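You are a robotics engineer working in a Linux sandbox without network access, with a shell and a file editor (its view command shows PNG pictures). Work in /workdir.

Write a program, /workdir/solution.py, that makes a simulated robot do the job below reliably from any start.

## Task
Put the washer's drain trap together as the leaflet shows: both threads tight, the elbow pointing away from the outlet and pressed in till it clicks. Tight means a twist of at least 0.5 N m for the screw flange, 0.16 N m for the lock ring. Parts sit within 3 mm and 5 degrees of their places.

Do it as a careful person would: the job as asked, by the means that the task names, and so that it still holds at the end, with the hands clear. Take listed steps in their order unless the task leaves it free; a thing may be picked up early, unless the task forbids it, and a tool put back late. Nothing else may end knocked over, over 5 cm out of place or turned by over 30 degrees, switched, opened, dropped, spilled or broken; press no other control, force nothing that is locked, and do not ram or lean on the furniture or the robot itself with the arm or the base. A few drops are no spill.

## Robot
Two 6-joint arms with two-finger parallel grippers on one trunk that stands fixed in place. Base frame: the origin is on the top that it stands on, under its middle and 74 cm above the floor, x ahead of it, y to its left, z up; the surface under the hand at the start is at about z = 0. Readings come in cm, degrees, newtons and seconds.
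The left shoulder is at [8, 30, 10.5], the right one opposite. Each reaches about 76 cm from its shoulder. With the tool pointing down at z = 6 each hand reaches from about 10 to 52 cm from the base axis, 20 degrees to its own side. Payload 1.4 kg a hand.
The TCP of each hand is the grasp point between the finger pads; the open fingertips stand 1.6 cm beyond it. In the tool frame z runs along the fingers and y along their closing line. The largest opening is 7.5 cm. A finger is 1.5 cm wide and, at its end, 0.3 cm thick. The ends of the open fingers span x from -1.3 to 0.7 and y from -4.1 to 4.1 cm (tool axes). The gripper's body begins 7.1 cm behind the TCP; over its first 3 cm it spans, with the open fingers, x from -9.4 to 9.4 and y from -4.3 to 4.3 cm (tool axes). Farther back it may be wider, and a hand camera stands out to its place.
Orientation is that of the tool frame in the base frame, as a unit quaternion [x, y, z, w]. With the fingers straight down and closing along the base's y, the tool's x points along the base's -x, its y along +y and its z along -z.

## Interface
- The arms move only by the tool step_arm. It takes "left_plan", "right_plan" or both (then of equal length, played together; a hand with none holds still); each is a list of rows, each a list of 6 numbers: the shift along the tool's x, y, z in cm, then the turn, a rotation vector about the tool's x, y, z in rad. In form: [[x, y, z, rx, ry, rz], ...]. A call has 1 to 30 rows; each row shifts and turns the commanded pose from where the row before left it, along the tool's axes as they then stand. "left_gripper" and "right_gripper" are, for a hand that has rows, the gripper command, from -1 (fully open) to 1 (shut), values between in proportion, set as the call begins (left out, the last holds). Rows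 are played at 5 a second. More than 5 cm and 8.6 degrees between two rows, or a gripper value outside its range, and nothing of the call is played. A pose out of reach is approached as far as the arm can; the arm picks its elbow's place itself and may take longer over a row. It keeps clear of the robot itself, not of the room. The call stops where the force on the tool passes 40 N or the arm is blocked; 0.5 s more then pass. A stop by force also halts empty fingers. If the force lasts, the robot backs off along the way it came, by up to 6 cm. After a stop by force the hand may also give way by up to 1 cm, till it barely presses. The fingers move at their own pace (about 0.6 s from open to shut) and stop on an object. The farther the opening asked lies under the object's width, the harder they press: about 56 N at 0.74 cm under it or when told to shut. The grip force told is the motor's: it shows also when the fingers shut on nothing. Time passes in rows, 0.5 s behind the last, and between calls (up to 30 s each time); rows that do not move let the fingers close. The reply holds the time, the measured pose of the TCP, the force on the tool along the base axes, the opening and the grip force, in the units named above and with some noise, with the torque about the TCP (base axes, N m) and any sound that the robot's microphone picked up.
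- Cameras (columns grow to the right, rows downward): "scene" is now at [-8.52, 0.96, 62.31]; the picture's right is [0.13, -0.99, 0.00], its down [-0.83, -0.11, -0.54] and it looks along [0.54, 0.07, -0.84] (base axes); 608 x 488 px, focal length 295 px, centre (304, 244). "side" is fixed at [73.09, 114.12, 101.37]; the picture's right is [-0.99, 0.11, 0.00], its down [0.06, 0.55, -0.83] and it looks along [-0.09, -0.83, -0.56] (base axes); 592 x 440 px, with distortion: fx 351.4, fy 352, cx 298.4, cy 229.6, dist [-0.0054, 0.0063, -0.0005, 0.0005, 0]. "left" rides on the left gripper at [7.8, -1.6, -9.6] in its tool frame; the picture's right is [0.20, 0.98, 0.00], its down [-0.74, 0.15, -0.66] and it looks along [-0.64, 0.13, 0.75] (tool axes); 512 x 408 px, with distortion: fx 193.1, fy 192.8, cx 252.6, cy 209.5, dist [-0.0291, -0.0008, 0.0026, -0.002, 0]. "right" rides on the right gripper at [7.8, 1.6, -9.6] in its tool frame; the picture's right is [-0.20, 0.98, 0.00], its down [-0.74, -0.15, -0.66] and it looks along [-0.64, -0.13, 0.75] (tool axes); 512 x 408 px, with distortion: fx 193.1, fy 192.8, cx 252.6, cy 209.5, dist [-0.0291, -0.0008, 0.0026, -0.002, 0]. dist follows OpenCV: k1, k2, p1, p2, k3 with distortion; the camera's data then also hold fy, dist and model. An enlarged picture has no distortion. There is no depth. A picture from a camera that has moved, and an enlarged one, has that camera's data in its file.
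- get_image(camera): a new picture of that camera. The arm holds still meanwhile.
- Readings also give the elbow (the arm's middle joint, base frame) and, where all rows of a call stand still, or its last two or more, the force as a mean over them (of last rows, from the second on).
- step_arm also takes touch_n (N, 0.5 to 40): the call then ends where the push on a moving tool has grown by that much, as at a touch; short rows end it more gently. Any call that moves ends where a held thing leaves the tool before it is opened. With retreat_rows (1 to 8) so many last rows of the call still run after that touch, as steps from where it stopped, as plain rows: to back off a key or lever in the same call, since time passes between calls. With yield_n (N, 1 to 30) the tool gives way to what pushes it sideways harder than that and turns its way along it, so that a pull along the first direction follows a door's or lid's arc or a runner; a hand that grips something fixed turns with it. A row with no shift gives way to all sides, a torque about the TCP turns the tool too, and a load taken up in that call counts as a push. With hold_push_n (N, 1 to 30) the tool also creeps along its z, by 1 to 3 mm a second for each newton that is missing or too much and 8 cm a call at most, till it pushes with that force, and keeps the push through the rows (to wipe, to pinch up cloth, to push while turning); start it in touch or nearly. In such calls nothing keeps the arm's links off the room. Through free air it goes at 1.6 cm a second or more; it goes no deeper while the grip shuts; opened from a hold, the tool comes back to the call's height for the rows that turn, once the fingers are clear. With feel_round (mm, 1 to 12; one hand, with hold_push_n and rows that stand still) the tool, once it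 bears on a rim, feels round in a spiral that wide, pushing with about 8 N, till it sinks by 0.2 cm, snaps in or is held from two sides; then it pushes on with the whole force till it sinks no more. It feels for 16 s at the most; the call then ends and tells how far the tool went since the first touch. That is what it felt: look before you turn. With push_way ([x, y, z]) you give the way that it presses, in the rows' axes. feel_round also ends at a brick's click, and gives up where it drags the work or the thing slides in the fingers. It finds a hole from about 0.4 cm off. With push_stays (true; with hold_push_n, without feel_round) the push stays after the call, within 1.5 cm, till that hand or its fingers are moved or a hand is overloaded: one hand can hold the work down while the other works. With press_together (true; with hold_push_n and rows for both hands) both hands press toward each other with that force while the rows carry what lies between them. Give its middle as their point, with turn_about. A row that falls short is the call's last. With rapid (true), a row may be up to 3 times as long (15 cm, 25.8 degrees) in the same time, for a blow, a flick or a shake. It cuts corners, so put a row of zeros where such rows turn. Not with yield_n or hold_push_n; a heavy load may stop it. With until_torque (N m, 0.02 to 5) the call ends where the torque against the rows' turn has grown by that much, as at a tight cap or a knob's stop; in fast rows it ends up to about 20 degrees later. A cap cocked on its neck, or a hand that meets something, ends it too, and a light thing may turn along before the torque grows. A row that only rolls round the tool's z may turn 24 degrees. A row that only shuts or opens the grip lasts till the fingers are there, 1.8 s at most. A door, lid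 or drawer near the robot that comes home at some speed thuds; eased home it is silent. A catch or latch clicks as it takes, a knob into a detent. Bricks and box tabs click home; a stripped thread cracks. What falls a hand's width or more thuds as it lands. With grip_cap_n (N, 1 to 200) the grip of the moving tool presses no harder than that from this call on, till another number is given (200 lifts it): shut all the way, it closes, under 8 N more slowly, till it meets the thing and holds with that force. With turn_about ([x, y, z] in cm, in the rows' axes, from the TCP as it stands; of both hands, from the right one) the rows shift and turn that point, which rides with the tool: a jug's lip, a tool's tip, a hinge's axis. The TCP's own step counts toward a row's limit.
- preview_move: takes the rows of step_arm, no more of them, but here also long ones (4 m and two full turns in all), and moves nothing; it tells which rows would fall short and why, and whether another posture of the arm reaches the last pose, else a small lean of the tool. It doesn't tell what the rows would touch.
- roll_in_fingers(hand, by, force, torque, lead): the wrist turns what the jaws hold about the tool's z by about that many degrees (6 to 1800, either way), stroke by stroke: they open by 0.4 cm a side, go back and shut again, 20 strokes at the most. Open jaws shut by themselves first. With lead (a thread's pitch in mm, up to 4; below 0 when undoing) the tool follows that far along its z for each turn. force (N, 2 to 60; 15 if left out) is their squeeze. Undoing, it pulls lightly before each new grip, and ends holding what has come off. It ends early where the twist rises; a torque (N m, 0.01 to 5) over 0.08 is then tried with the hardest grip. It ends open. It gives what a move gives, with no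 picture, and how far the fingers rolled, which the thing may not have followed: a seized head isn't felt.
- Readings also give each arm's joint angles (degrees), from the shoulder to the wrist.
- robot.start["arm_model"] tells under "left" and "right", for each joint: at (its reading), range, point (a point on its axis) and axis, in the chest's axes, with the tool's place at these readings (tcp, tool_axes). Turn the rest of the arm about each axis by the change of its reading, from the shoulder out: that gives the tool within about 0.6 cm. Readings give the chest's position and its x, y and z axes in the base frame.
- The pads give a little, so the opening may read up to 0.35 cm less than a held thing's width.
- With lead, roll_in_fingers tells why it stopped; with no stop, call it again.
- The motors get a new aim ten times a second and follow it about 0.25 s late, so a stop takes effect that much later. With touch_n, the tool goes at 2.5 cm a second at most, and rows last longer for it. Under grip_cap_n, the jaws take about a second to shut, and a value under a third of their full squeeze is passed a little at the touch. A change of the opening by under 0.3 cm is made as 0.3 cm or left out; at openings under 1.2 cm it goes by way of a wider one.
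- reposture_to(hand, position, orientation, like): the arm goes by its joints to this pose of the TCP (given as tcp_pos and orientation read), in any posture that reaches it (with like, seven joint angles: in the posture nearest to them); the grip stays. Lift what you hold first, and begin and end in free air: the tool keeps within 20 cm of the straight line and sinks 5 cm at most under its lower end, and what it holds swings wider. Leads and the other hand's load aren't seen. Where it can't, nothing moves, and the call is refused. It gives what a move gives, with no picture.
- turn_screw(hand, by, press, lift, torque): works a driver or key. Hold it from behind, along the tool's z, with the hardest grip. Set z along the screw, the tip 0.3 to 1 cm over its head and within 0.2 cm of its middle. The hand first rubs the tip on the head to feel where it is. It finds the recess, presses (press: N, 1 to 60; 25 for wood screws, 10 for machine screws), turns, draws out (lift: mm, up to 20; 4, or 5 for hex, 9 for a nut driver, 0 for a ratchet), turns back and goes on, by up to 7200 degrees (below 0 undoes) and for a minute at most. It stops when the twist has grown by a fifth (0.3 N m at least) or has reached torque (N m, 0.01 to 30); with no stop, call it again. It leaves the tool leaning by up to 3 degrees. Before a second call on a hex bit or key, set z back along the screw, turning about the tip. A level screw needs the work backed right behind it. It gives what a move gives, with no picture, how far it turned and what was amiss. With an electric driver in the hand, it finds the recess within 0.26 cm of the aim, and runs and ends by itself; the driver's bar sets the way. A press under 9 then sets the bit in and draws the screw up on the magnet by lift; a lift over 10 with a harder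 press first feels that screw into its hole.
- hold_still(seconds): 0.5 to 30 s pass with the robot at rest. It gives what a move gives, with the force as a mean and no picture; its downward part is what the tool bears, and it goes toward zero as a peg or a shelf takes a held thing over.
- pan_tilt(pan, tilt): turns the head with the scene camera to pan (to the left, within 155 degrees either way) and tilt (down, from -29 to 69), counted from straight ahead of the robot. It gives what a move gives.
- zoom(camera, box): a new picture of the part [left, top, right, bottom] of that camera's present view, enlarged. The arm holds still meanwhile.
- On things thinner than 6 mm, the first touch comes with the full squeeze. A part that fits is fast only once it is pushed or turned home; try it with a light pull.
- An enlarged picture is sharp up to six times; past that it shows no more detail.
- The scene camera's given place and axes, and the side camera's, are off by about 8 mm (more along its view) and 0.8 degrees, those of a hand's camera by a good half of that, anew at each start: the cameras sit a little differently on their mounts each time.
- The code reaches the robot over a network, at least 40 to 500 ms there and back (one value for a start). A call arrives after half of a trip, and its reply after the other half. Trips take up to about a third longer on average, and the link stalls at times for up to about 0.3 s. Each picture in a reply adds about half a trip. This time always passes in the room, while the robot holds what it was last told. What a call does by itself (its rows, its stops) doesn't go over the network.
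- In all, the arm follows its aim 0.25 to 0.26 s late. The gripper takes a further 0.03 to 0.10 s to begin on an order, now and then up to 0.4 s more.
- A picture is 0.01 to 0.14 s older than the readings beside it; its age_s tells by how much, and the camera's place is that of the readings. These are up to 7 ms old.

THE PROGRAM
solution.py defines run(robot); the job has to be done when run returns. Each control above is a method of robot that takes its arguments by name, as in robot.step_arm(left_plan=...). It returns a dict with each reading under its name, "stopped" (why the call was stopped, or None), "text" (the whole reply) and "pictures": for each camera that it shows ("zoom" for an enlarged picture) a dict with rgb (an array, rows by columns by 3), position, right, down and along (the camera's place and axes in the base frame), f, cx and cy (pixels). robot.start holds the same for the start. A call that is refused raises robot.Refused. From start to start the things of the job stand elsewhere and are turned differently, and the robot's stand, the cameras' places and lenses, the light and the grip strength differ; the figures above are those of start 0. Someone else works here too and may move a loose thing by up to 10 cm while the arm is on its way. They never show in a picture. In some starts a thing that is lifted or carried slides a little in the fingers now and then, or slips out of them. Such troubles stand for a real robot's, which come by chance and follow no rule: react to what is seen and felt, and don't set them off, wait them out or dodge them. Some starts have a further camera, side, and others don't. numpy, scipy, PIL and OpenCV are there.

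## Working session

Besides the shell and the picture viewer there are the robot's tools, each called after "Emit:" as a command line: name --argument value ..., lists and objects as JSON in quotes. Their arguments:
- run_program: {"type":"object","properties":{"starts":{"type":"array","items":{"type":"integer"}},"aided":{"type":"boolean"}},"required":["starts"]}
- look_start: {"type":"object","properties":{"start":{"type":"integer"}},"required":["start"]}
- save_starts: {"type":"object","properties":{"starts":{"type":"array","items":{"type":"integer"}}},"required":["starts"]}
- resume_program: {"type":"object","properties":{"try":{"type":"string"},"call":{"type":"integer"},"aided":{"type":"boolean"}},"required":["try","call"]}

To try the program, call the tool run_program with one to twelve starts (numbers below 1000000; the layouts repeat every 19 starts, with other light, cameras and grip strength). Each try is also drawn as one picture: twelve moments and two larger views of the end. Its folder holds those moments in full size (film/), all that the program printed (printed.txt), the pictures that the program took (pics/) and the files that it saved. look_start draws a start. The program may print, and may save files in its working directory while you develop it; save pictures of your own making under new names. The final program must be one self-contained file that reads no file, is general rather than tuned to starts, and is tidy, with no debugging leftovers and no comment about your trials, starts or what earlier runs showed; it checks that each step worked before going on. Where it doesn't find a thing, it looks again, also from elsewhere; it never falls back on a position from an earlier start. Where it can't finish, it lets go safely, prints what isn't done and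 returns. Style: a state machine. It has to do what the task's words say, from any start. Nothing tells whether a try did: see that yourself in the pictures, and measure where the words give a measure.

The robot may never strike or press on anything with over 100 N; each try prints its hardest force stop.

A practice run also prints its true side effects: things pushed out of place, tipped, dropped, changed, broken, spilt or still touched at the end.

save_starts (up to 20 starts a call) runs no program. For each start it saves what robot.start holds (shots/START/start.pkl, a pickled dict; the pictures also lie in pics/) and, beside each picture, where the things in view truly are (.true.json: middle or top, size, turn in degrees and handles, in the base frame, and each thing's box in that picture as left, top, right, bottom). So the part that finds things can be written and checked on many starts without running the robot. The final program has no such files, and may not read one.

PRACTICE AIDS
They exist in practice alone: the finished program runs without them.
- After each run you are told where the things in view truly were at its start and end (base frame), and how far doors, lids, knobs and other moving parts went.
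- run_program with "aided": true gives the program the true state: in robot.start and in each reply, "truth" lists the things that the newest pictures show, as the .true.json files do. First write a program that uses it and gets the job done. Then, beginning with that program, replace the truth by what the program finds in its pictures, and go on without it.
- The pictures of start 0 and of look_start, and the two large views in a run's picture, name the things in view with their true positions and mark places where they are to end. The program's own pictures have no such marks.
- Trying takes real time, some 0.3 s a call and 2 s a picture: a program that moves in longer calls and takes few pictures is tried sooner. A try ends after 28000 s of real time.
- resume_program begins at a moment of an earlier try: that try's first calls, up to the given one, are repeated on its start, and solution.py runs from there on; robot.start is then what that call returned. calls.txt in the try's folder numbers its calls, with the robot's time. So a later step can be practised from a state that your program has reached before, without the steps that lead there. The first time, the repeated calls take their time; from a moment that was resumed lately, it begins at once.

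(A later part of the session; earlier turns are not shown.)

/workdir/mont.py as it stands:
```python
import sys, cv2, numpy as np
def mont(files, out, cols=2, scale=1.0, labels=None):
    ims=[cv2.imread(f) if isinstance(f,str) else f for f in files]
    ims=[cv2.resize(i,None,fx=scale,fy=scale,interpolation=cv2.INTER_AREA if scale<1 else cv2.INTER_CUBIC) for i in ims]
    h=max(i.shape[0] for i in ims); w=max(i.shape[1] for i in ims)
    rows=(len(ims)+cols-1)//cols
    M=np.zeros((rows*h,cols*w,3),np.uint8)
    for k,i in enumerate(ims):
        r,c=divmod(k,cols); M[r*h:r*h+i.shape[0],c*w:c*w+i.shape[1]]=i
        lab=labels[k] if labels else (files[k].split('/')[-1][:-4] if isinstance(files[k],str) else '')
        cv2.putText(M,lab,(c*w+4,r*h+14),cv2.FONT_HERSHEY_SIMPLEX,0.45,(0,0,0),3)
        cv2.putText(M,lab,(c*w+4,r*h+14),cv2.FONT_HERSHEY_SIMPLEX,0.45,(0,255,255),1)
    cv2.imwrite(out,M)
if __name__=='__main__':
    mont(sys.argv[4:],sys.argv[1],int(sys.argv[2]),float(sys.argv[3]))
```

```bash
cd /workdir; cat lib/g_hands.py lib/h_job.py
```

```text
from f_scene import *


# ---------------------------------------------------------------------------------------------------------- handling

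YAWS = np.arange(-180, 180, 10) * DEG
SPARE = 1.6         # by how much the open fingers clear a part


class Missing(Trouble):
    """A part is not where it was believed to be."""


@dataclass
class Grasp:
    arm: Arm
    grip: Grip
    tool: np.ndarray        # in the part's frame

    def over(self, T, height):
        """The tool's pose for a part at T, drawn back as nearly upward as the fingers' plane allows."""
        tool = T @ self.tool
        return pose(p=np.multiply.outer(height, unit(Z - tool[:3, 1] * tool[2, 1]))) @ tool


def cramp(arm, tools):
    """A cost for tool poses that grows toward the joints' ends; infinite beyond them."""
    q = arm.joints_for(tools)
    margin = arm.chain.margin(q)
    return np.where(margin > 3 * DEG, np.maximum(15 * DEG - margin, 0) / (6 * DEG) + .3 * np.abs(q[..., 5]), np.inf)


class Hands(Scene):
    """Takes parts up, measures them and puts them down."""

    def see_part(self, views, part, guess, doubt, reach):
        found = locate(views, part, [guess], doubt, reach, .07, 1)
        return found if found.score > part.match - .07 and found.share > .15 else None

    # -- taking

    def yaw_for(self, arm, part, hold, width):
        """The best heading for building in a part that is held like that, or None."""
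        heights = np.array([[part.release], [part.entry + 2]])
        tools = shift(z=heights) @ spin(YAWS) @ inv(hold)
        costs = cramp(arm, tools).max(0)
        for k in np.argsort(costs)[:min(12, np.isfinite(costs).sum())]:
            q = arm.joints_for(tools[:, k])
            if self.clearance(arm, q[1:], width + .6, [part], False, False)[0] > 1:
                return YAWS[k]
        return None

    def grasps(self, part, T):
        """Ways to take a part at a pose so that it can be built in, best first."""
        options = []
        for arm in self.arms:
            for grip in part.grips:
                tools = T @ grip.tools
                costs = grip.costs + np.maximum(cramp(arm, tools), cramp(arm, shift(z=4.) @ tools))
                costs += max(norm(T[:3, 3] - arm.base) - 35, 0) / 20
                costs += 4 * np.abs(tools[:, 2, 1]) + np.where(tools[:, 2, 2] < -.35, 1 + tools[:, 2, 2], np.inf)
                usable = np.flatnonzero(np.isfinite(costs))
                if not len(usable):
                    continue
                places = shift(z=part.entry + 2) @ spin(YAWS[::2, None]) @ grip.tools[usable]
                costs = costs[usable] + cramp(arm, places).min(0)
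                options += [(cost, Grasp(arm, grip, grip.tools[k])) for cost, k in zip(costs, usable) if cost < np.inf]
        options.sort(key=lambda option: option[0])
        best = []
        for cost, grasp in options[:500]:
            if len(best) >= 4 and cost > best[3][0]:
                break
            room = self.room_for(grasp, part, T)
            if room > .1 and self.yaw_for(grasp.arm, part, inv(grasp.tool), grasp.grip.width) is not None:
                best = sorted(best + [(cost + 1.5 * max(1.2 - room, 0), grasp)], key=lambda option: option[0])
        return [grasp for _, grasp in best]

    def room_for(self, grasp, part, T):
        """The gap that a hand leaves to other things while it comes down on a part."""
        q = grasp.arm.joints_for(grasp.over(T, np.array([0, 1.5, 4])))
        if grasp.arm.chain.margin(q).min() < 1 * DEG:
            return -1.
        width = min(grasp.grip.width + SPARE, WIDEST)
        centres, radii = grasp.arm.balls(q, width)
        if (part.gap(apply(inv(T), centres.reshape(-1, 3))).reshape(len(q), -1) - radii).min() < .05:
            return -1.
        return self.clearance(grasp.arm, q, width, [part], False, False).min()

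    def refresh(self, arm, part):
        """Measures a loose part against the hand that is about to take it."""
        guess = self.poses[part]
        view = self.snap(arm, apply(guess, part.centre), part.radius + 1.5)
        view.slack = ANCHORED_SLACK
        found = self.see_part([view], part, guess, spread([.3, .3, .15], 3 * DEG), 1.5)
        if not found:
            raise Missing('the %s is not where it was' % part.name)
        self.poses[part] = keep_heading(part, found.pose, guess)

    def approach(self, part):
        """Brings an open hand over a part."""
        for grasp in self.grasps(part, self.poses[part]):
            arm = grasp.arm
            heights = np.array([9., 7, 5.5, 4])
            q = arm.joints_for(grasp.over(self.poses[part], heights))
            usable = (arm.chain.margin(q) > 2 * DEG) & (self.clearance(arm, q, with_other=False) > .8)
            if usable.any():
                self.park(self.other(arm))
                way = self.route(arm, q[usable][0])
                if way is not None:
                    self.take(arm, way)
                    return grasp
        raise Trouble('no way to take the %s' % part.name)

    def seize(self, grasp, part):
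        """Comes down on a part, shuts the fingers on it and checks their width."""
        arm = grasp.arm
        arm.glide(grasp.over(self.poses[part], 3.), opening=min(grasp.grip.width + SPARE, WIDEST))
        self.refresh(arm, part)
        T = self.poses[part]
        if self.room_for(grasp, part, T) < 0:
            raise Trouble('no room for the fingers at the %s' % part.name)
        arm.glide(grasp.over(T, 1.6), .7)
        arm.settle(grasp.over(T, 1.6), grasp.grip.centre, .15)
        arm.glide(grasp.over(T, .45), .4)
        arm.settle(grasp.over(T, 0), grasp.grip.centre)
        if norm(arm.tool[:3, 3] - grasp.over(T, 0)[:3, 3]) > .4:
            raise Trouble('the fingers did not get round the %s' % part.name)
        arm.grip(0, part.force)
        if abs(arm.width - grasp.grip.width + .15) > .45:
            raise Trouble('the fingers did not take the %s' % part.name)
        arm.load, arm.hold = part, inv(arm.tool) @ self.poses.pop(part)

    def back_off(self, arm, distance=4.):
        """Draws the open fingers off whatever is between them, within their own plane and as nearly upward as can be."""
        ways = turn(1, np.arange(-100, 101, 10) * DEG) @ -Z @ arm.tool[:3, :3].T
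        q = arm.joints_for(pose(p=ways[:, None] * np.linspace(.25, 1, 4)[:, None] * distance) @ arm.tool)
        free = arm.chain.margin(q).min(1) > 0
        if not free.any():
            raise Trouble('the %s arm cannot draw back' % arm.side)
        gaps = self.clearance(arm, q[free].reshape(-1, 6)).reshape(-1, 4)
        merit = 4 * np.minimum(gaps.min(1), .3) + .3 * np.minimum(gaps[:, -1], 2) + ways[free, 2]
        arm.glide(pose(p=ways[free][merit.argmax()] * distance) @ arm.tool, .7)

    def feel(self, arm):
        """Finds how the part sits in the fingers."""
        part, guess = arm.load, arm.tool @ arm.hold
        view = self.snap(arm, apply(guess, part.centre), part.radius + 1)
        view.slack = ANCHORED_SLACK
        found = self.see_part([view], part, guess, spread(.25, np.array([3, 8, 3]) * DEG, arm.tool[:3, :3]), 1.)
        if not found:
            raise Missing('the %s is not in the fingers' % part.name)
        arm.hold = inv(arm.tool) @ keep_heading(part, found.pose, guess)

    # -- measuring at the trap

    def anchored(self, arm, point, radius):
        """A view of the trap whose camera pose is set right by the trap's own edges."""
        low = np.array([0, 0, 7.])
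        view = self.snap(arm, (point + low) / 2, max(7.5, norm(point - low) / 2 + radius))
        trap = Shape(STATION, *[Placed(part, self.poses[part]) for part in self.built])
        riding = [(shape, T) for shape, T in view.blockers if shape is not STATION and shape not in self.built]
        view.blockers, view.slack = riding, spread(.01, .05 * DEG)
        doubt = spread(.3, 1 * DEG)
        found = locate([view], trap, [np.eye(4)], doubt, 1., .08, 0, point)
        if found.score < .4:
            view.blockers, view.slack = self.blockers(), doubt
            return view
        view.camera = inv(found.pose) @ view.camera
        view.slack = inv(found.information + inv(doubt)) + ANCHORED_SLACK
        view.blockers = self.blockers()
        k = self.arms.index(arm)
        view.blockers[k] = view.blockers[k][0], inv(found.pose) @ view.blockers[k][1]
        return view

    def measure(self, part, guess, doubt, reach=.8):
        """The pose of a part at the trap, from both hands' cameras; None if they don't show it there."""
        point = apply(guess, part.centre)
        views = [self.anchored(arm, point, part.radius) for arm in self.arms if self.faces(arm, point)]
        found = self.see_part(views, part, guess, doubt, reach) if views else None
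        return found and keep_heading(part, found.pose, guess)

    @staticmethod
    def faces(arm, point):
        local = apply(inv(arm.tool @ arm.mount), point)
        return 4 < local[2] < 35 and abs(local[0]) < local[2] and abs(local[1]) < .85 * local[2]

    def watch(self, arm, height, elevation=25 * DEG):
        """Has the other arm look at the trap from the side."""
        watcher, point = self.other(arm), np.array([0, 0, height])
        beside = heading_of((arm.tool @ arm.mount)[:3, 3]) + np.pi / 2 * np.sign(arm.chain.base[1])
        return self.aim(watcher, point, 26, elevation, beside, radius=4, of=self.built + [STATION], room=2.)


def keep_heading(part, T, like):
    """The pose of a round part, turned about its axis to be nearest to another pose."""
    if part is ELBOW:
        return T
    R = T[:3, :3].T @ like[:3, :3]
    return T @ spin(np.arctan2(R[1, 0] - R[0, 1], R[0, 0] + R[1, 1]))
from g_hands import *


# --------------------------------------------------------------------------------------------------------------- job

class Job(Hands):
    """The state machine. Each state is a method that returns the next one."""

    def __init__(self, robot):
        super().__init__(robot)
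        self.arm, self.grasp, self.yaw = None, None, 0.

    @property
    def part(self):
        return PARTS[len(self.built)]

    def start(self):
        for arm in self.arms:
            arm.glide(pose(turn(1, -15 * DEG) @ arm.tool[:3, :3], arm.tool[:3, 3] + [-3, 0, 7]), 2.)
        for arm in self.arms:
            self.find_mount(arm)
        self.park(self.arms[1])
        self.find_station(self.arms[0])
        for arm in self.arms:
            self.learn(arm)
            self.park(arm)
        return self.look_round

    def look_round(self):
        self.survey(PARTS)
        return self.pick

    def find_again(self):
        arm, part = self.arm, self.part
        last = apply(self.poses.pop(part), part.centre)
        arm.glide(shift(z=max(13 - arm.tool[2, 3], 1)) @ arm.tool, 1.5)
        self.keep_above = 11.
        if self.aim(arm, last, 30, 70 * DEG, radius=8, of=[STATION] + PARTS):
            self.search(part, [self.snap(arm, last, 18)])
        if part not in self.poses:
            self.survey([part])
        self.keep_above = 0.
        return self.pick

    def pick(self):
        part = self.part
        self.grasp = self.approach(part)
        self.arm = arm = self.grasp.arm
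        try:
            self.refresh(arm, part)
            self.seize(self.grasp, part)
        except Missing:
            return self.find_again
        arm.glide(shift(z=3.5) @ arm.tool, .7)
        self.feel(arm)
        return self.carry

    def tool_for(self, height):
        return shift(z=height) @ spin(self.yaw) @ inv(self.arm.hold)

    def carry(self):
        arm, part = self.arm, self.part
        self.yaw = self.yaw_for(arm, part, arm.hold, arm.width)
        self.travel(arm, arm.joints_for(self.tool_for(part.entry + 2)))
        self.feel(arm)
        self.watch(arm, part.entry)
        return self.align

    def gauge(self):
        arm = self.arm
        found = self.measure(self.part, arm.tool @ arm.hold, spread(.2, 2 * DEG))
        if found is None:
            raise Missing('the %s is not in the fingers' % self.part.name)
        arm.hold = inv(arm.tool) @ found
        return found

    def align(self):
        part = self.part
        for _ in range(6):
            T = self.gauge()
            if T[2, 3] < part.entry + .8 and norm(T[:2, 3]) < .1 and tilt_of(T) < 1.5 * DEG:
                break
            self.move_to(part.entry + .45)
        return self.insert

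    def move_to(self, height, within=.07):
        arm = self.arm
        if (arm.tool @ arm.hold)[2, 3] > height + .9:
            arm.glide(self.tool_for(height + .4), .5, arm.hold[:3, 3])
        arm.settle(self.tool_for(height), arm.hold[:3, 3], within, .25)

    def insert(self):
        arm, part = self.arm, self.part
        if part is CUP:
            self.move_to(part.release + 1.3)
            self.gauge()
            self.move_to(part.release + .7)
        elif part is not GASKET:
            arm.glide(self.tool_for(max(part.entry - .8, part.release - .3)), .3, touching=True)
            if self.gauge()[2, 3] > part.entry - .25:
                arm.glide(shift(z=.7) @ arm.tool, .4)
                return self.align
        if (arm.tool @ arm.hold)[2, 3] > part.release + .15:
            arm.glide(self.tool_for(part.release - .1), .4, touching=True)
            self.gauge()
        return self.let_go

    def let_go(self):
        arm, part = self.arm, self.part
        T = arm.tool @ arm.hold
        self.turned = 0.
        arm.relax()
        arm.grip(WIDEST if part.twist else arm.width + .8)
        self.poses[part], arm.load = shift(z=T[2, 3] if part.twist else part.seat) @ spin(self.yaw), None
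        return self.screw if part.twist else self.withdraw

    def sweep(self, height):
        """The pitch that allows the widest stroke round a part on the trap, and that stroke's headings."""
        arm, part = self.arm, self.part
        headings, best = heading_of(-arm.base) + np.arange(90, -91, -3) * DEG, (0., [])
        for pitch in np.array([22, 27, 17, 32]) * DEG:
            q = arm.joints_for(shift(z=height) @ part.grips[0].tool(headings, pitch))
            free = arm.chain.margin(q) > 5 * DEG
            free[free] = self.clearance(arm, q[free], WIDEST, [part]) > .4
            for run in np.split(np.arange(len(free)), np.flatnonzero(~free)):
                if free[run].sum() > len(best[1]) + 3:
                    best = pitch, headings[run[free[run]]]
        return best

    def screw(self):
        """Turns the part by one stroke."""
        arm, part = self.arm, self.part
        if self.turned > 4 * 2 * np.pi:
            raise Trouble('the thread of the %s does not take' % part.name)
        grip, level = part.grips[0], max(part.release - .2 * self.turned / (2 * np.pi), part.seat)
        self.park(self.other(arm))
        pitch, headings = self.sweep(level)
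        now = heading_of(arm.tool[:3, 1]) - np.pi / 2
        back = np.linspace(headings.mean() + wrap(now - headings.mean()), headings[0], 14)[1:]
        arm.trace(shift(z=level + .1) @ grip.tool(back, pitch))
        arm.settle(shift(z=level) @ grip.tool(headings[0], pitch), grip.centre, .2, .25, 4)
        arm.grip(0, part.force)
        first = arm.tool
        stopped = arm.trace(spin(headings[1:] - headings[0]) @ first, touching=True, until_torque=part.twist)
        self.turned -= twist_to(first, arm.tool, np.zeros(3))[5]
        if stopped:
            return self.tighten
        arm.relax()
        arm.grip(WIDEST)
        return self.screw

    def tighten(self):
        """Leans into the turn and feels whether the thread holds its twist."""
        arm, part = self.arm, self.part
        for _ in range(10):
            arm.lean(spin(-1 * DEG))
            tight = arm.reply[arm.side + '_torque'][2] > part.twist + .15
            if tight:
                break
        arm.relax()
        arm.grip(WIDEST)
        if not tight:
            return self.screw
        self.poses[part] = shift(z=part.seat)
        return self.withdraw

    def withdraw(self):
        arm = self.arm
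        arm.glide(shift(z=max(4., 12.5 - arm.tool[2, 3])) @ arm.tool, .7)
        return self.check

    def check(self):
        part = self.part
        self.poses[part] = self.measure(part, self.poses[part], spread(.2, 2 * DEG))
        self.built.append(part)
        return self.pick
```

```bash
cd /workdir; cat harness.py solution.py show.sh rec.py dev.py tmp/reach.py; cat runs/020_start0/solution.py
```

```text
"dev harness: logs, checkpoints"
import os; os.environ['OMP_NUM_THREADS']='1'
import sys,pickle,time,json,traceback,re; sys.path[:0]=['/workdir/lib','/workdir']
import h_job,g_hands,f_scene,e_arm,c_vision
from h_job import *
import rec,dev
np.set_printoptions(suppress=True,linewidth=200,precision=2)
OUT=[None]; CTX={}
def say(*a): print(*a,file=OUT[0] or sys.stdout,flush=True)
def ps(T): return '(%.2f %.2f %.2f t%.1f@%.0f y%.0f)'%(*T[:3,3],tilt_of(T)/DEG,heading_of(T[:3,2])/DEG,heading_of(levelled(T)[:,0])/DEG)
def calls(): 
    r=CTX.get('robot'); return (CTX.get('base',0)+len(r.log)-1) if isinstance(r,rec.Rec) else (CTX.get('base',0)+r.i if r else 0)
def truth(part):
    r=CTX.get('robot'); t=getattr(r,'__dict__',{}).get('truth',{})
    if rec.TRUE[part.name] not in t or 'trap board' not in t: return ''
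    B=np.array(t['trap board']['centre'])*[1,1,0]+[2,0,0]; x=t[rec.TRUE[part.name]]
    return 'TRUE %s t%s y%s'%(np.array(x['centre'])-B,x['tilt'],x['yaw'])
_send=Arm.send
def send(self,commands,opening=None,**o):
    r=_send(self,commands,opening,**o); R=self.reply; s=self.side
    CTX.setdefault('data',[]).append((s,self.q.copy(),self.pull.copy(),np.r_[R[s+'_wrist_force'],R[s+'_torque']],len(commands),self.chain))
    extra=[l for l in R['text'].split('\n') if not re.match(r'(t:|left_|right_|chest|head|left joints|right joints|truth)',l)]
    if CTX.get('verbose',1): say('  #%d %s n%d %s%s tool%s w%.2f g%.0f F%s M%s %s'%(calls(),s[0],len(commands),'' if opening is None else 'open%.1f '%opening,o or '',ps(self.tool),self.width,R[s+'_grasp_force'],np.array(R[s+'_wrist_force']),np.array(R[s+'_torque']),' | '.join(extra)[:400]))
    return r
Arm.send=send
_locate=c_vision.locate
def locate(views,shape,guesses,*a,**k):
    t=time.process_time(); f=_locate(views,shape,guesses,*a,**k); nm=getattr(shape,'name','station')
    say('  #%d fit %s v%d s%.2f e%.0f sh%.2f %s c%s from%s %s'%(calls(),nm,len(views),f.score,f.evidence,f.share,ps(f.pose),apply(f.pose,shape.centre) if nm!='station' else '',ps(guesses[0]),truth(shape) if nm!='station' else ''))
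    if CTX.get('draw',1) and (nm!='station' or CTX.get('draw')==2):
        os.makedirs('dbg',exist_ok=True); CTX['n']=CTX.get('n',0)+1
        for j,v in enumerate(views): cv2.imwrite('dbg/%04d_%03d_%s_%d.jpg'%(calls(),CTX['n'],nm.replace(' ',''),j),dev.draw(v,[(shape,f.pose)]))
    return f
for m in (f_scene,g_hands,h_job): m.locate=locate
def begin(robot,ck=None):
    OUT[0]=open('out.txt','w'); robot=rec.Rec(robot); CTX.update(robot=robot,base=0)
    if ck is None: J=Job(robot); return J,J.start
    x=rec.load(ck,robot); CTX['base'],J=x[:2]
    if len(x)==2: J.__class__=Job; J.arm=J.grasp=None; J.yaw=0.; return J,J.pick
    robot.truth.update(x[3])
    if J.grasp is not None: J.grasp.grip=min((g for p in PARTS for g in p.grips),key=lambda g:abs(g.width-J.grasp.grip.width)+norm(g.centre-J.grasp.grip.centre))
    return J,getattr(J,x[2])
def mark(J,state):
    r=CTX['robot']; name=J.part.name.replace(' ','') if len(J.built)<8 else 'end'
    say('== #%d %s %s cpu%.0f'%(calls(),name,state.__name__,time.process_time()))
    rec.dump((calls(),J,state.__name__,r.truth),'ck_%04d_%s_%s.pkl'%(calls(),name,state.__name__),r)
def drive(J,state,until=lambda J,s:False):
    try:
        while state:
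            mark(J,state)
            if until(J,state): break
            state=state()
    except Exception: say(traceback.format_exc())
    return state
def report(J):
    r=CTX['robot']; t=r.truth
    if 'trap board' not in t: return
    B=np.array(t['trap board']['centre'])*[1,1,0]+[2,0,0]
    say('REPORT','; '.join(p.name+(' --' if p not in J.poses else ' %.2f t%d/%d'%(norm(apply(J.poses[p],p.centre)+B-t[rec.TRUE[p.name]]['centre']),tilt_of(J.poses[p])/DEG,t[rec.TRUE[p.name]]['tilt'])) for p in PARTS),'cpu%.0f'%time.process_time())
def end(): CTX['robot'].save(); pickle.dump(CTX.get('data'),open('data.pkl','wb'))
import sys; sys.path.insert(0,'/workdir')
from harness import *
def stroke(J):
    T=J.poses[ELBOW]; grip=ELBOW.grips[0]
    need=wrap(-np.pi/2-heading_of(T[:3,0])); opts=[]
    for arm in J.arms:
        for heading in (0,np.pi):
            for pitch in np.array([17,22,27,32])*DEG:
                tool=grip.tool(heading,pitch)
                for total in (need,need-np.sign(need)*2*np.pi):
                    angles=np.linspace(0,total,int(abs(total)/(3*DEG))+2)
                    c=np.maximum(cramp(arm,spin(angles)@T@tool),cramp(arm,shift(z=3.)@spin(angles)@T@tool))
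                    n=np.isfinite(np.r_[c,np.inf]).argmin()
                    if n: opts.append((abs(total-angles[n-1])*10+(n<len(angles))*10+abs(total)+c[:n].max()*.3+abs(pitch/DEG-22)/20,Grasp(arm,grip,tool),angles[:n]))
    return min(opts,key=lambda o:o[0])[1:]
def run(robot):
    J,s=begin(robot,'/workdir/runs/031_start0/ck_0744_elbow_let_go.pkl')
    try:
        arm=J.arm
        J.poses[ELBOW]=arm.tool@arm.hold
        arm.relax(); arm.grip(arm.width+1.2); arm.load=None
        J.back_off(arm,4.5); say(arm.chain.limits/DEG)
        for k in range(3):
            J.poses[ELBOW]=J.measure(ELBOW,J.poses[ELBOW],spread(.1,np.array([1,1,5])*DEG))
            g,angles=stroke(J); arm=J.arm=g.arm; say('stroke',arm.side,ps(J.poses[ELBOW]@g.tool),angles[-1]/DEG)
            J.park(J.other(arm)); J.travel(arm,arm.joints_for(g.over(J.poses[ELBOW],4.)))
            J.seize(g,ELBOW)
            arm.trace(spin(angles[1:])@arm.tool,touching=True)
            T=J.gauge()
            if abs(wrap(-np.pi/2-heading_of(T[:3,0])))<8*DEG: break
            J.poses[ELBOW]=T; arm.relax(); arm.grip(arm.width+1.6); arm.load=None
            J.back_off(arm)
        mark(J,J.let_go)
        for k in range(12):
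            arm.lean(shift(z=-.25))
            if arm.reply[arm.side+'_wrist_force'][2]>30 or 'click' in arm.reply['text']: break
        J.gauge()
        mark(J,J.let_go)
    except Exception: say(traceback.format_exc())
    report(J)
    end()
#!/bin/bash
# show.sh RUN [from] : condensed log (drops single settle steps and station fits)
grep -v 'fit station' runs/$1/out.txt | awk -v f=${2:-0} '{n=$0; sub(/^[^#]*#/,"",n); n+=0; if (n>=f || n==0) print}' | awk '{ if ($0 ~ / n1  tool/ && $0 !~ /\] [a-z]/) {c++; last=$0} else { if (c) print last " (x" c ")"; c=0; print } }' | cut -c1-${3:-210}
"dev: records calls; replays them offline"
import pickle,copy
class Rec:
    def __init__(s,robot): s.r=robot; s.start=robot.start; s.Refused=robot.Refused; s.log=[('start',{},robot.start)]; s.truth={}; s.see(robot.start)
    def see(s,r):
        for t in r.get('truth') or []: s.truth[t['name']]=t
    def __getattr__(s,n):
        f=getattr(s.r,n)
        def g(**k):
            r=f(**k); s.log.append((n,k,r)); s.see(r); return r
        return g
    def save(s): pickle.dump(s.log,open('log.pkl','wb'))
class Replay:
    class Refused(Exception): pass
    def __init__(s,path): s.log=pickle.load(open(path,'rb')); s.start=s.log[0][2]; s.i=0
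    def __getattr__(s,n):
        def g(**k):
            s.i+=1; e=s.log[s.i]; assert e[0]==n,(s.i,e[0],n); return e[2]
        return g
def names():
    import d_things,f_scene
    return {k:v for m in (d_things,f_scene) for k,v in vars(m).items() if isinstance(v,d_things.Shape)}
def dump(obj,path,robot=None):
    N={id(v):k for k,v in names().items()}; N[id(robot)]='robot'
    class P(pickle.Pickler):
        def persistent_id(s,o): return N.get(id(o)) if o is not None else None
    with open(path,'wb') as f: P(f).dump(obj)
def load(path,robot=None):
    N=names(); N['robot']=robot
    class U(pickle.Unpickler):
        def persistent_load(s,k): return N[k]
    return U(open(path,'rb')).load()
TRUE={'cup':'water seal cup','gasket':'flange gasket','flange':'screw flange','pipe':'odour pipe','basket':'lint basket','lock ring':'lock ring','bush':'rubber bush','elbow':'hose elbow'}
import sys,pickle; sys.path[:0]=['/workdir/lib','/workdir']
from d_things import *
from mont import mont
np.set_printoptions(suppress=True,linewidth=170,precision=2)
def draw(view, items, scale=1, gamma=.8):
    im=cv2.cvtColor(np.clip(view.image,0,255).astype(np.uint8),cv2.COLOR_RGB2BGR); im=(255*(im/255.)**gamma).astype(np.uint8); im=cv2.resize(im,None,fx=scale,fy=scale,interpolation=cv2.INTER_CUBIC)
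    for k,(sh,T) in enumerate(items):
        for u in Outline(view,sh,T).pixels: cv2.circle(im,tuple((((u+.5)*scale-.5)*16).round().astype(int)),12,[(255,0,255),(0,255,255),(255,255,0)][k%3],-1,cv2.LINE_AA,4)
    return im
def tpose(t,shape):
    "upright truth -> pose"
    return shift(*(np.array(t['centre'])-shape.centre))
import sys,pickle; sys.path[:0]=['/workdir/lib','/workdir']
from h_job import *
class R: pass
def make(n):
    r=R(); r.start=pickle.load(open('shots/%d/start.pkl'%n,'rb')); return Job(r)
import json,glob
def truth(n):
    t={}
    for f in glob.glob('shots/%d/pics/*.true.json'%n):
        d=json.load(open(f))
        for x in (d if isinstance(d,list) else d.get('things',d.get('truth',[]))): t[x['name']]=x
    return t
if __name__=='__main__':
    for n in range(19):
        t=truth(n); J=make(n); print(n,t['trap board']['centre'],t['trap board']['yaw'],J.arms[0].chain.base.round(1),J.arms[1].chain.base.round(1))
    for n in map(int,sys.argv[1:]):
        t=truth(n); J=make(n); B=np.array(t['trap board']['centre'])*[1,1,0]+[2,0,0]
        for arm in J.arms:
            arm.stand=pose(p=-B); print(n,arm.side,B)
            for pitch in range(10,75,10):
                h=np.arange(-180,180,10)*DEG
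                tools=shift(z=15.3)@ELBOW.grips[0].tool(h,pitch*DEG)
                m=np.minimum(arm.chain.margin(arm.joints_for(tools)),arm.chain.margin(arm.joints_for(shift(z=3.)@tools)))
                print('%3d'%pitch,''.join('#' if x>5*DEG else '+' if x>0 else '.' for x in m))
import sys; sys.path.insert(0,'/workdir')
from harness import *
def nudge_gasket(J,T):
    low=unit(T[:3,2]*[1,1,0])
    opts=[]
    for arm in J.arms:
        for grip in GASKET.grips:
            tools=shift(z=GASKET.seat-.5)@grip.tools
            mid=apply(tools,grip.centre)
            off=np.abs(wrap(heading_of(mid)-heading_of(low)))
            tools=pose(p=low*1.5)@tools
            cost=grip.costs+cramp(arm,shift(z=3.)@tools)+cramp(arm,tools)+off/(8*DEG)+2*(arm is not J.arm)
            opts+=[(cost[k],arm,tools[k],grip) for k in np.argsort(cost)[:5]]
    c,arm,tool,grip=min(opts,key=lambda o:o[0]); say('nudge',c,arm.side,ps(tool),low)
    arm.grip(0.,10); J.park(J.other(arm))
    J.travel(arm,arm.joints_for(shift(z=3.)@tool))
    v=J.anchored(arm,np.array([0,0,10.]),5.7); fix=v.camera@inv(arm.tool@arm.mount); say('fix',ps(fix))
    tool=inv(fix)@tool
    arm.glide(shift(z=.4)@tool,.5); arm.settle(tool,grip.centre,.2,.2)
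    arm.glide(pose(p=-low*1.15)@tool,.3,touching=True)
    arm.glide(tool,.5); arm.glide(shift(z=4.)@tool,1.)
def run(robot):
    J,s=begin(robot,'/workdir/runs/018_start0/ck_0222_gasket_check.pkl')
    try:
        T=pose(rot([0,-.03,0]),(0,0,10))
        nudge_gasket(J,T)
    except Exception: say(traceback.format_exc())
    drive(J,s,lambda J,s: J.part is FLANGE and s.__name__=='insert'); report(J)
    end()
```

View /workdir/start0/pics/000_scene.png

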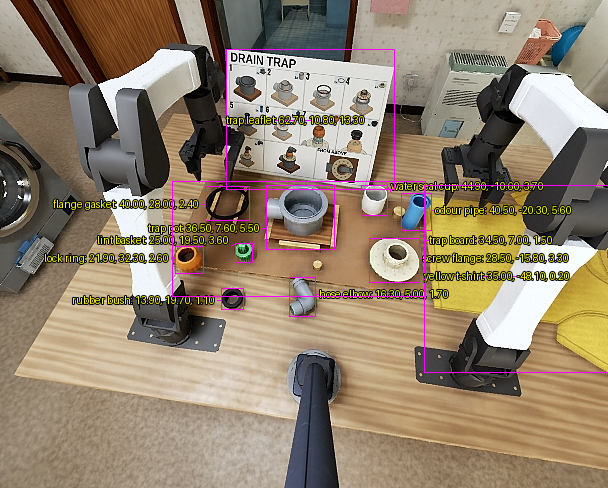

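```bash
cd /workdir; ls runs; ./show.sh 033_start0 0 230 | tail -50; ls runs/033_start0; ls runs/001_start0/pics | head -30; cat shots/0/pics/000_scene.true.json | head -60
```

```text
001_start0
003_start0
004_start0
004_start11
004_start4
005_start0
006_start0
007_start10
007_start13
007_start8
008_start0
008_start3
009_start0
009_start12
009_start3
009_start8
010_start0
010_start12
010_start15
010_start3
010_start6
010_start8
011_start0
012_start0
013_start0
014_start0
015_start0
016_start0
016_start12
016_start15
016_start3
016_start6
016_start8
017_start0
018_start0
019_start0
020_start0
021_start0
022_start0
023_start0
024_start0
025_start0
026_start0
027_start0
028_start0
029_start0
030_start0
031_start0
032_start0
033_start0
  #745 l n1  tool(-0.03 3.45 20.09 t79.4@-21 y-109) w2.94 g33 F[-0.7  1.   2.2] M[ 0.08  0.07 -0.01]  (x1)
  #746 l n1 open4.1  tool(-0.04 3.44 20.09 t79.4@-21 y-109) w4.14 g0 F[-0.8  0.5  2.2] M[0.03 0.03 0.  ] 
  #747 l n7  tool(2.31 7.29 20.20 t79.6@-20 y-108) w4.14 g0 F[-4.4 -0.4  0. ] M[ 0.02 -0.06  0.08] 
[[-173.    148.  ]
 [ -88.01  117.99]
 [ -11.76  161.24]
 [ -74.24  101.76]
 [ -88.     88.  ]
 [-118.    118.  ]]
  #749 fit elbow v2 s0.41 e22 sh0.84 (-0.02 -0.05 15.33 t0.4@-52 y80) c[ 0.35  2.01 18.38] from(-0.01 -0.10 15.45 t0.5@-28 y80) TRUE [ 0.3  2.  18.4] t0 y82.0
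Traceback (most recent call last):
  File "solution.py", line 25, in run
    g,angles=stroke(J); arm=J.arm=g.arm; say('stroke',arm.side,ps(J.poses[ELBOW]@g.tool),angles[-1]/DEG)
             ~~~~~~^^^
  File "solution.py", line 15, in stroke
    return min(opts,key=lambda o:o[0])[1:]
           ~~~^^^^^^^^^^^^^^^^^^^^^^^^
ValueError: min() iterable argument is empty

REPORT cup 0.15 t0/0; gasket 0.13 t0/0; flange 0.25 t1/0; pipe 0.11 t1/0; basket 0.13 t0/0; lock ring 0.00 t0/0; bush 0.07 t0/0; elbow 0.05 t0/0 cpu1
calls.txt
data.pkl
dbg
film
film.png
log.pkl
out.txt
pics
printed.txt
solution.py
000_left.json
000_left.png
000_right.json
000_right.png
000_scene.json
000_scene.png
000_side.json
000_side.png
001_zoom.json
001_zoom.png
002_zoom.json
002_zoom.png
003_zoom.json
003_zoom.png
004_zoom.json
004_zoom.png
005_zoom.json
005_zoom.png
006_zoom.json
006_zoom.png
007_zoom.json
007_zoom.png
008_zoom.json
008_zoom.png
009_zoom.json
009_zoom.png
010_zoom.json
010_zoom.png
011_zoom.json
011_zoom.png
{"time_s": 0.0, "things": [{"name": "water seal cup", "centre": [44.9, -10.6, 3.7], "size": [5.8, 5.8, 5.6], "yaw": 0.0, "tilt": 0, "foot_top_z": [0.9, 6.5], "box": [361, 185, 387, 215]}, {"name": "flange gasket", "centre": [40.0, 28.0, 2.4], "size": [11.4, 11.3, 0.6], "yaw": -90.0, "tilt": 0, "foot_top_z": [2.1, 2.7], "box": [205, 186, 249, 220]}, {"name": "odour pipe", "centre": [40.5, -20.3, 5.6], "size": [4.8, 4.7, 9.4], "yaw": -37.0, "tilt": 0, "foot_top_z": [0.9, 10.3], "box": [401, 193, 431, 230]}, {"name": "lint basket", "centre": [25.0, 19.5, 3.6], "size": [3.9, 3.8, 5.3], "yaw": -90.0, "tilt": 0, "foot_top_z": [0.9, 6.2], "box": [235, 243, 252, 262]}, {"name": "rubber bush", "centre": [13.9, 19.7, 1.1], "size": [4.6, 4.5, 2.2], "yaw": -38.0, "tilt": 0, "foot_top_z": [0.0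, 2.2], "box": [221, 288, 243, 309]}, {"name": "screw flange", "centre": [28.5, -15.8, 3.3], "size": [11.6, 11.5, 4.8], "yaw": -90.0, "tilt": 0, "foot_top_z": [0.9, 5.7], "box": [369, 238, 419, 282]}, {"name": "lock ring", "centre": [21.9, 32.3, 2.6], "size": [6.0, 5.8, 3.4], "yaw": -96.0, "tilt": 0, "foot_top_z": [0.9, 4.3], "box": [175, 246, 203, 273]}, {"name": "hose elbow", "centre": [16.3, 5.0, 1.7], "size": [7.8, 3.6, 6.1], "yaw": 36.0, "tilt": 97, "foot_top_z": [-0.4, 3.9], "box": [289, 277, 315, 316]}, {"name": "yellow t-shirt", "centre": [35.0, -48.1, 0.2], "corners": [[60.2, -59.6, 0.3], [51.7, -25.0, 0.2], [18.4, -25.0, 0.2], [9.8, -59.6, 0.3]], "top_z": 0.8, "own_corners": [[51.7, -25.0, 0.2], [18.4, -25.0, 0.2], [9.8, -59.6, 0.3], [60.2, -59.6, 0.3]], "lies_open": 1.0, "neck": [35.0, -68.4, 0.2], "box": [424, 185, 608, 372]}, {"name": "trap pot", "centre": [36.5, 7.6, 5.5], "size": [16.2, 13.0, 9.2], "yaw": -90.0, "tilt": 0, "foot_top_z": [0.9, 10.1], "box": [266, 185, 334, 249]}, {"name": "trap board", "centre": [34.5, 7.0, 1.5], "size": [60.0, 27.0, 2.9], "yaw": -90.0, "tilt": 0, "foot_top_z": [0.0, 2.9], "box": [172, 181, 425, 296]}, {"name": "trap leaflet", "centre": [62.7, 10.8, 13.3], "size": [42.0, 19.3, 26.5], "yaw": -94.0, "tilt": 0, "foot_top_z": [0.0, 26.5], "box": [226, 49, 394, 189]}]}
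```

```bash
cd /workdir; python3 mont.py tmp/leaf.png 3 0.8 runs/001_start0/pics/00[1-9]_zoom.png; ls runs/001_start0/pics/*zoom.png | wc -l
```

```text
13
```

View /workdir/tmp/leaf.png

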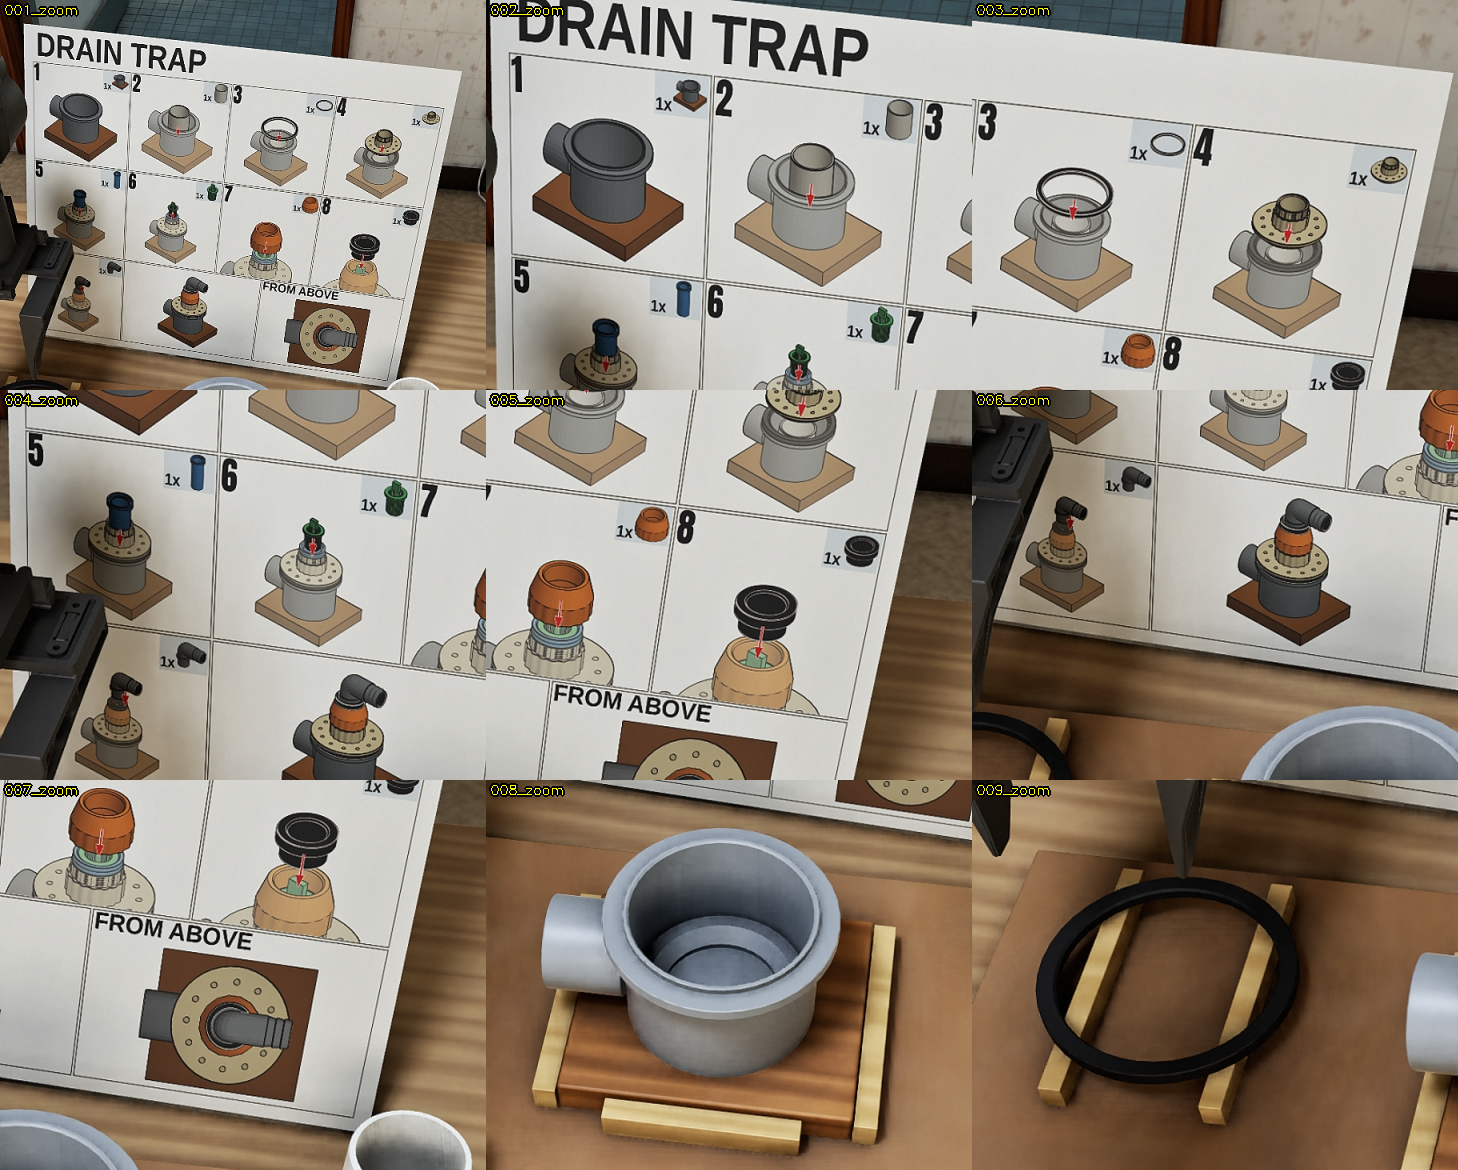

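```bash
cd /workdir; python3 - <<'E'
import cv2
im=cv2.imread('runs/001_start0/pics/008_zoom.png'); print(im.shape)
c=im[40:300,130:460]; cv2.imwrite('tmp/c.png',cv2.resize(c,None,fx=3.5,fy=3.5,interpolation=cv2.INTER_CUBIC))
E
grep -h "fit cup" runs/0{17,18,19,20}_start0/out.txt | tail -12 | cut -c1-220; tail -20 runs/033_start0/printed.txt | cut -c1-400
```

```text
(488, 608, 3)
  #87 fit cup v1 s0.67 e24 sh1.00 (1.91 -12.78 6.63 t179.7@-45 y91) c[  1.92 -12.79   3.83] from(2.06 -12.63 6.50 t180.0@-90 y0) TRUE [  1.9 -12.6   3.7] t0 y0.0
  #90 fit cup v1 s0.62 e66 sh1.00 (1.76 -12.81 0.94 t0.4@37 y0) c[  1.78 -12.8    3.74] from(1.89 -12.81 0.83 t0.6@42 y0) TRUE [  1.9 -12.6   3.7] t0 y0.0
  #92 fit cup v1 s0.57 e51 sh1.00 (1.96 -12.83 0.91 t0.4@67 y0) c[  1.97 -12.81   3.71] from(1.76 -12.81 0.94 t0.4@37 y0) TRUE [  1.9 -12.6   3.7] t0 y0.0
  #106 fit cup v1 s0.51 e37 sh0.92 (1.90 -12.74 4.28 t0.7@48 y0) c[  1.92 -12.72   7.08] from(2.00 -12.79 4.24 t0.5@85 y0) TRUE [  1.9 -12.5   7.1] t0 y0.0
  #109 fit cup v1 s0.53 e40 sh0.92 (0.11 -0.07 12.30 t0.1@156 y9) c[ 0.11 -0.07 15.1 ] from(0.14 -0.14 12.34 t0.4@132 y9) TRUE [ 0.   0.1 15.1] t0 y10.0
  #112 fit cup v2 s0.45 e36 sh0.92 (-0.06 0.12 12.26 t0.5@-13 y9) c[-0.04  0.11 15.06] from(0.11 -0.07 12.30 t0.1@156 y9) TRUE [-0.1  0.2 15. ] t0 y10.0
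  #123 fit cup v2 s0.47 e39 sh0.92 (0.08 -0.05 11.63 t0.8@161 y10) c[ 0.05 -0.03 14.43] from(-0.00 0.03 11.55 t0.6@159 y10) TRUE [ 0.   0.  14.4] t1 y11.0
  #134 fit cup v2 s0.48 e43 sh0.92 (-0.15 0.19 10.37 t1.1@-35 y10) c[-0.1   0.15 13.17] from(-0.18 0.17 10.37 t1.0@-23 y10) TRUE [-0.2  0.2 13.1] t1 y10.0
  #144 fit cup v2 s0.47 e42 sh0.92 (0.10 -0.03 10.35 t1.1@-29 y10) c[ 0.14 -0.05 13.15] from(0.05 0.00 10.26 t1.2@-31 y10) TRUE [ 0.1  0.  13.1] t1 y10.0
  #156 fit cup v2 s0.46 e29 sh0.74 (-0.10 0.02 4.87 t0.1@166 y10) c[-0.11  0.02  7.67] from(-0.22 0.06 4.83 t0.1@48 y10) TRUE [-0.1  0.   7.5] t1 y11.0
  #166 fit cup v2 s0.44 e24 sh0.68 (-0.01 -0.04 3.64 t0.5@137 y10) c[-0.03 -0.02  6.44] from(-0.06 0.02 3.68 t0.2@46 y10) TRUE [-0.1  0.   6.3] t0 y10.0
  #170 fit cup v2 s0.58 e64 sh0.84 (-0.05 -0.09 3.64 t0.6@72 y10) c[-0.04 -0.06  6.44] from(0.00 0.00 3.50 t0.0@0 y10) TRUE [-0.1  0.   6.3] t0 y10.0
```

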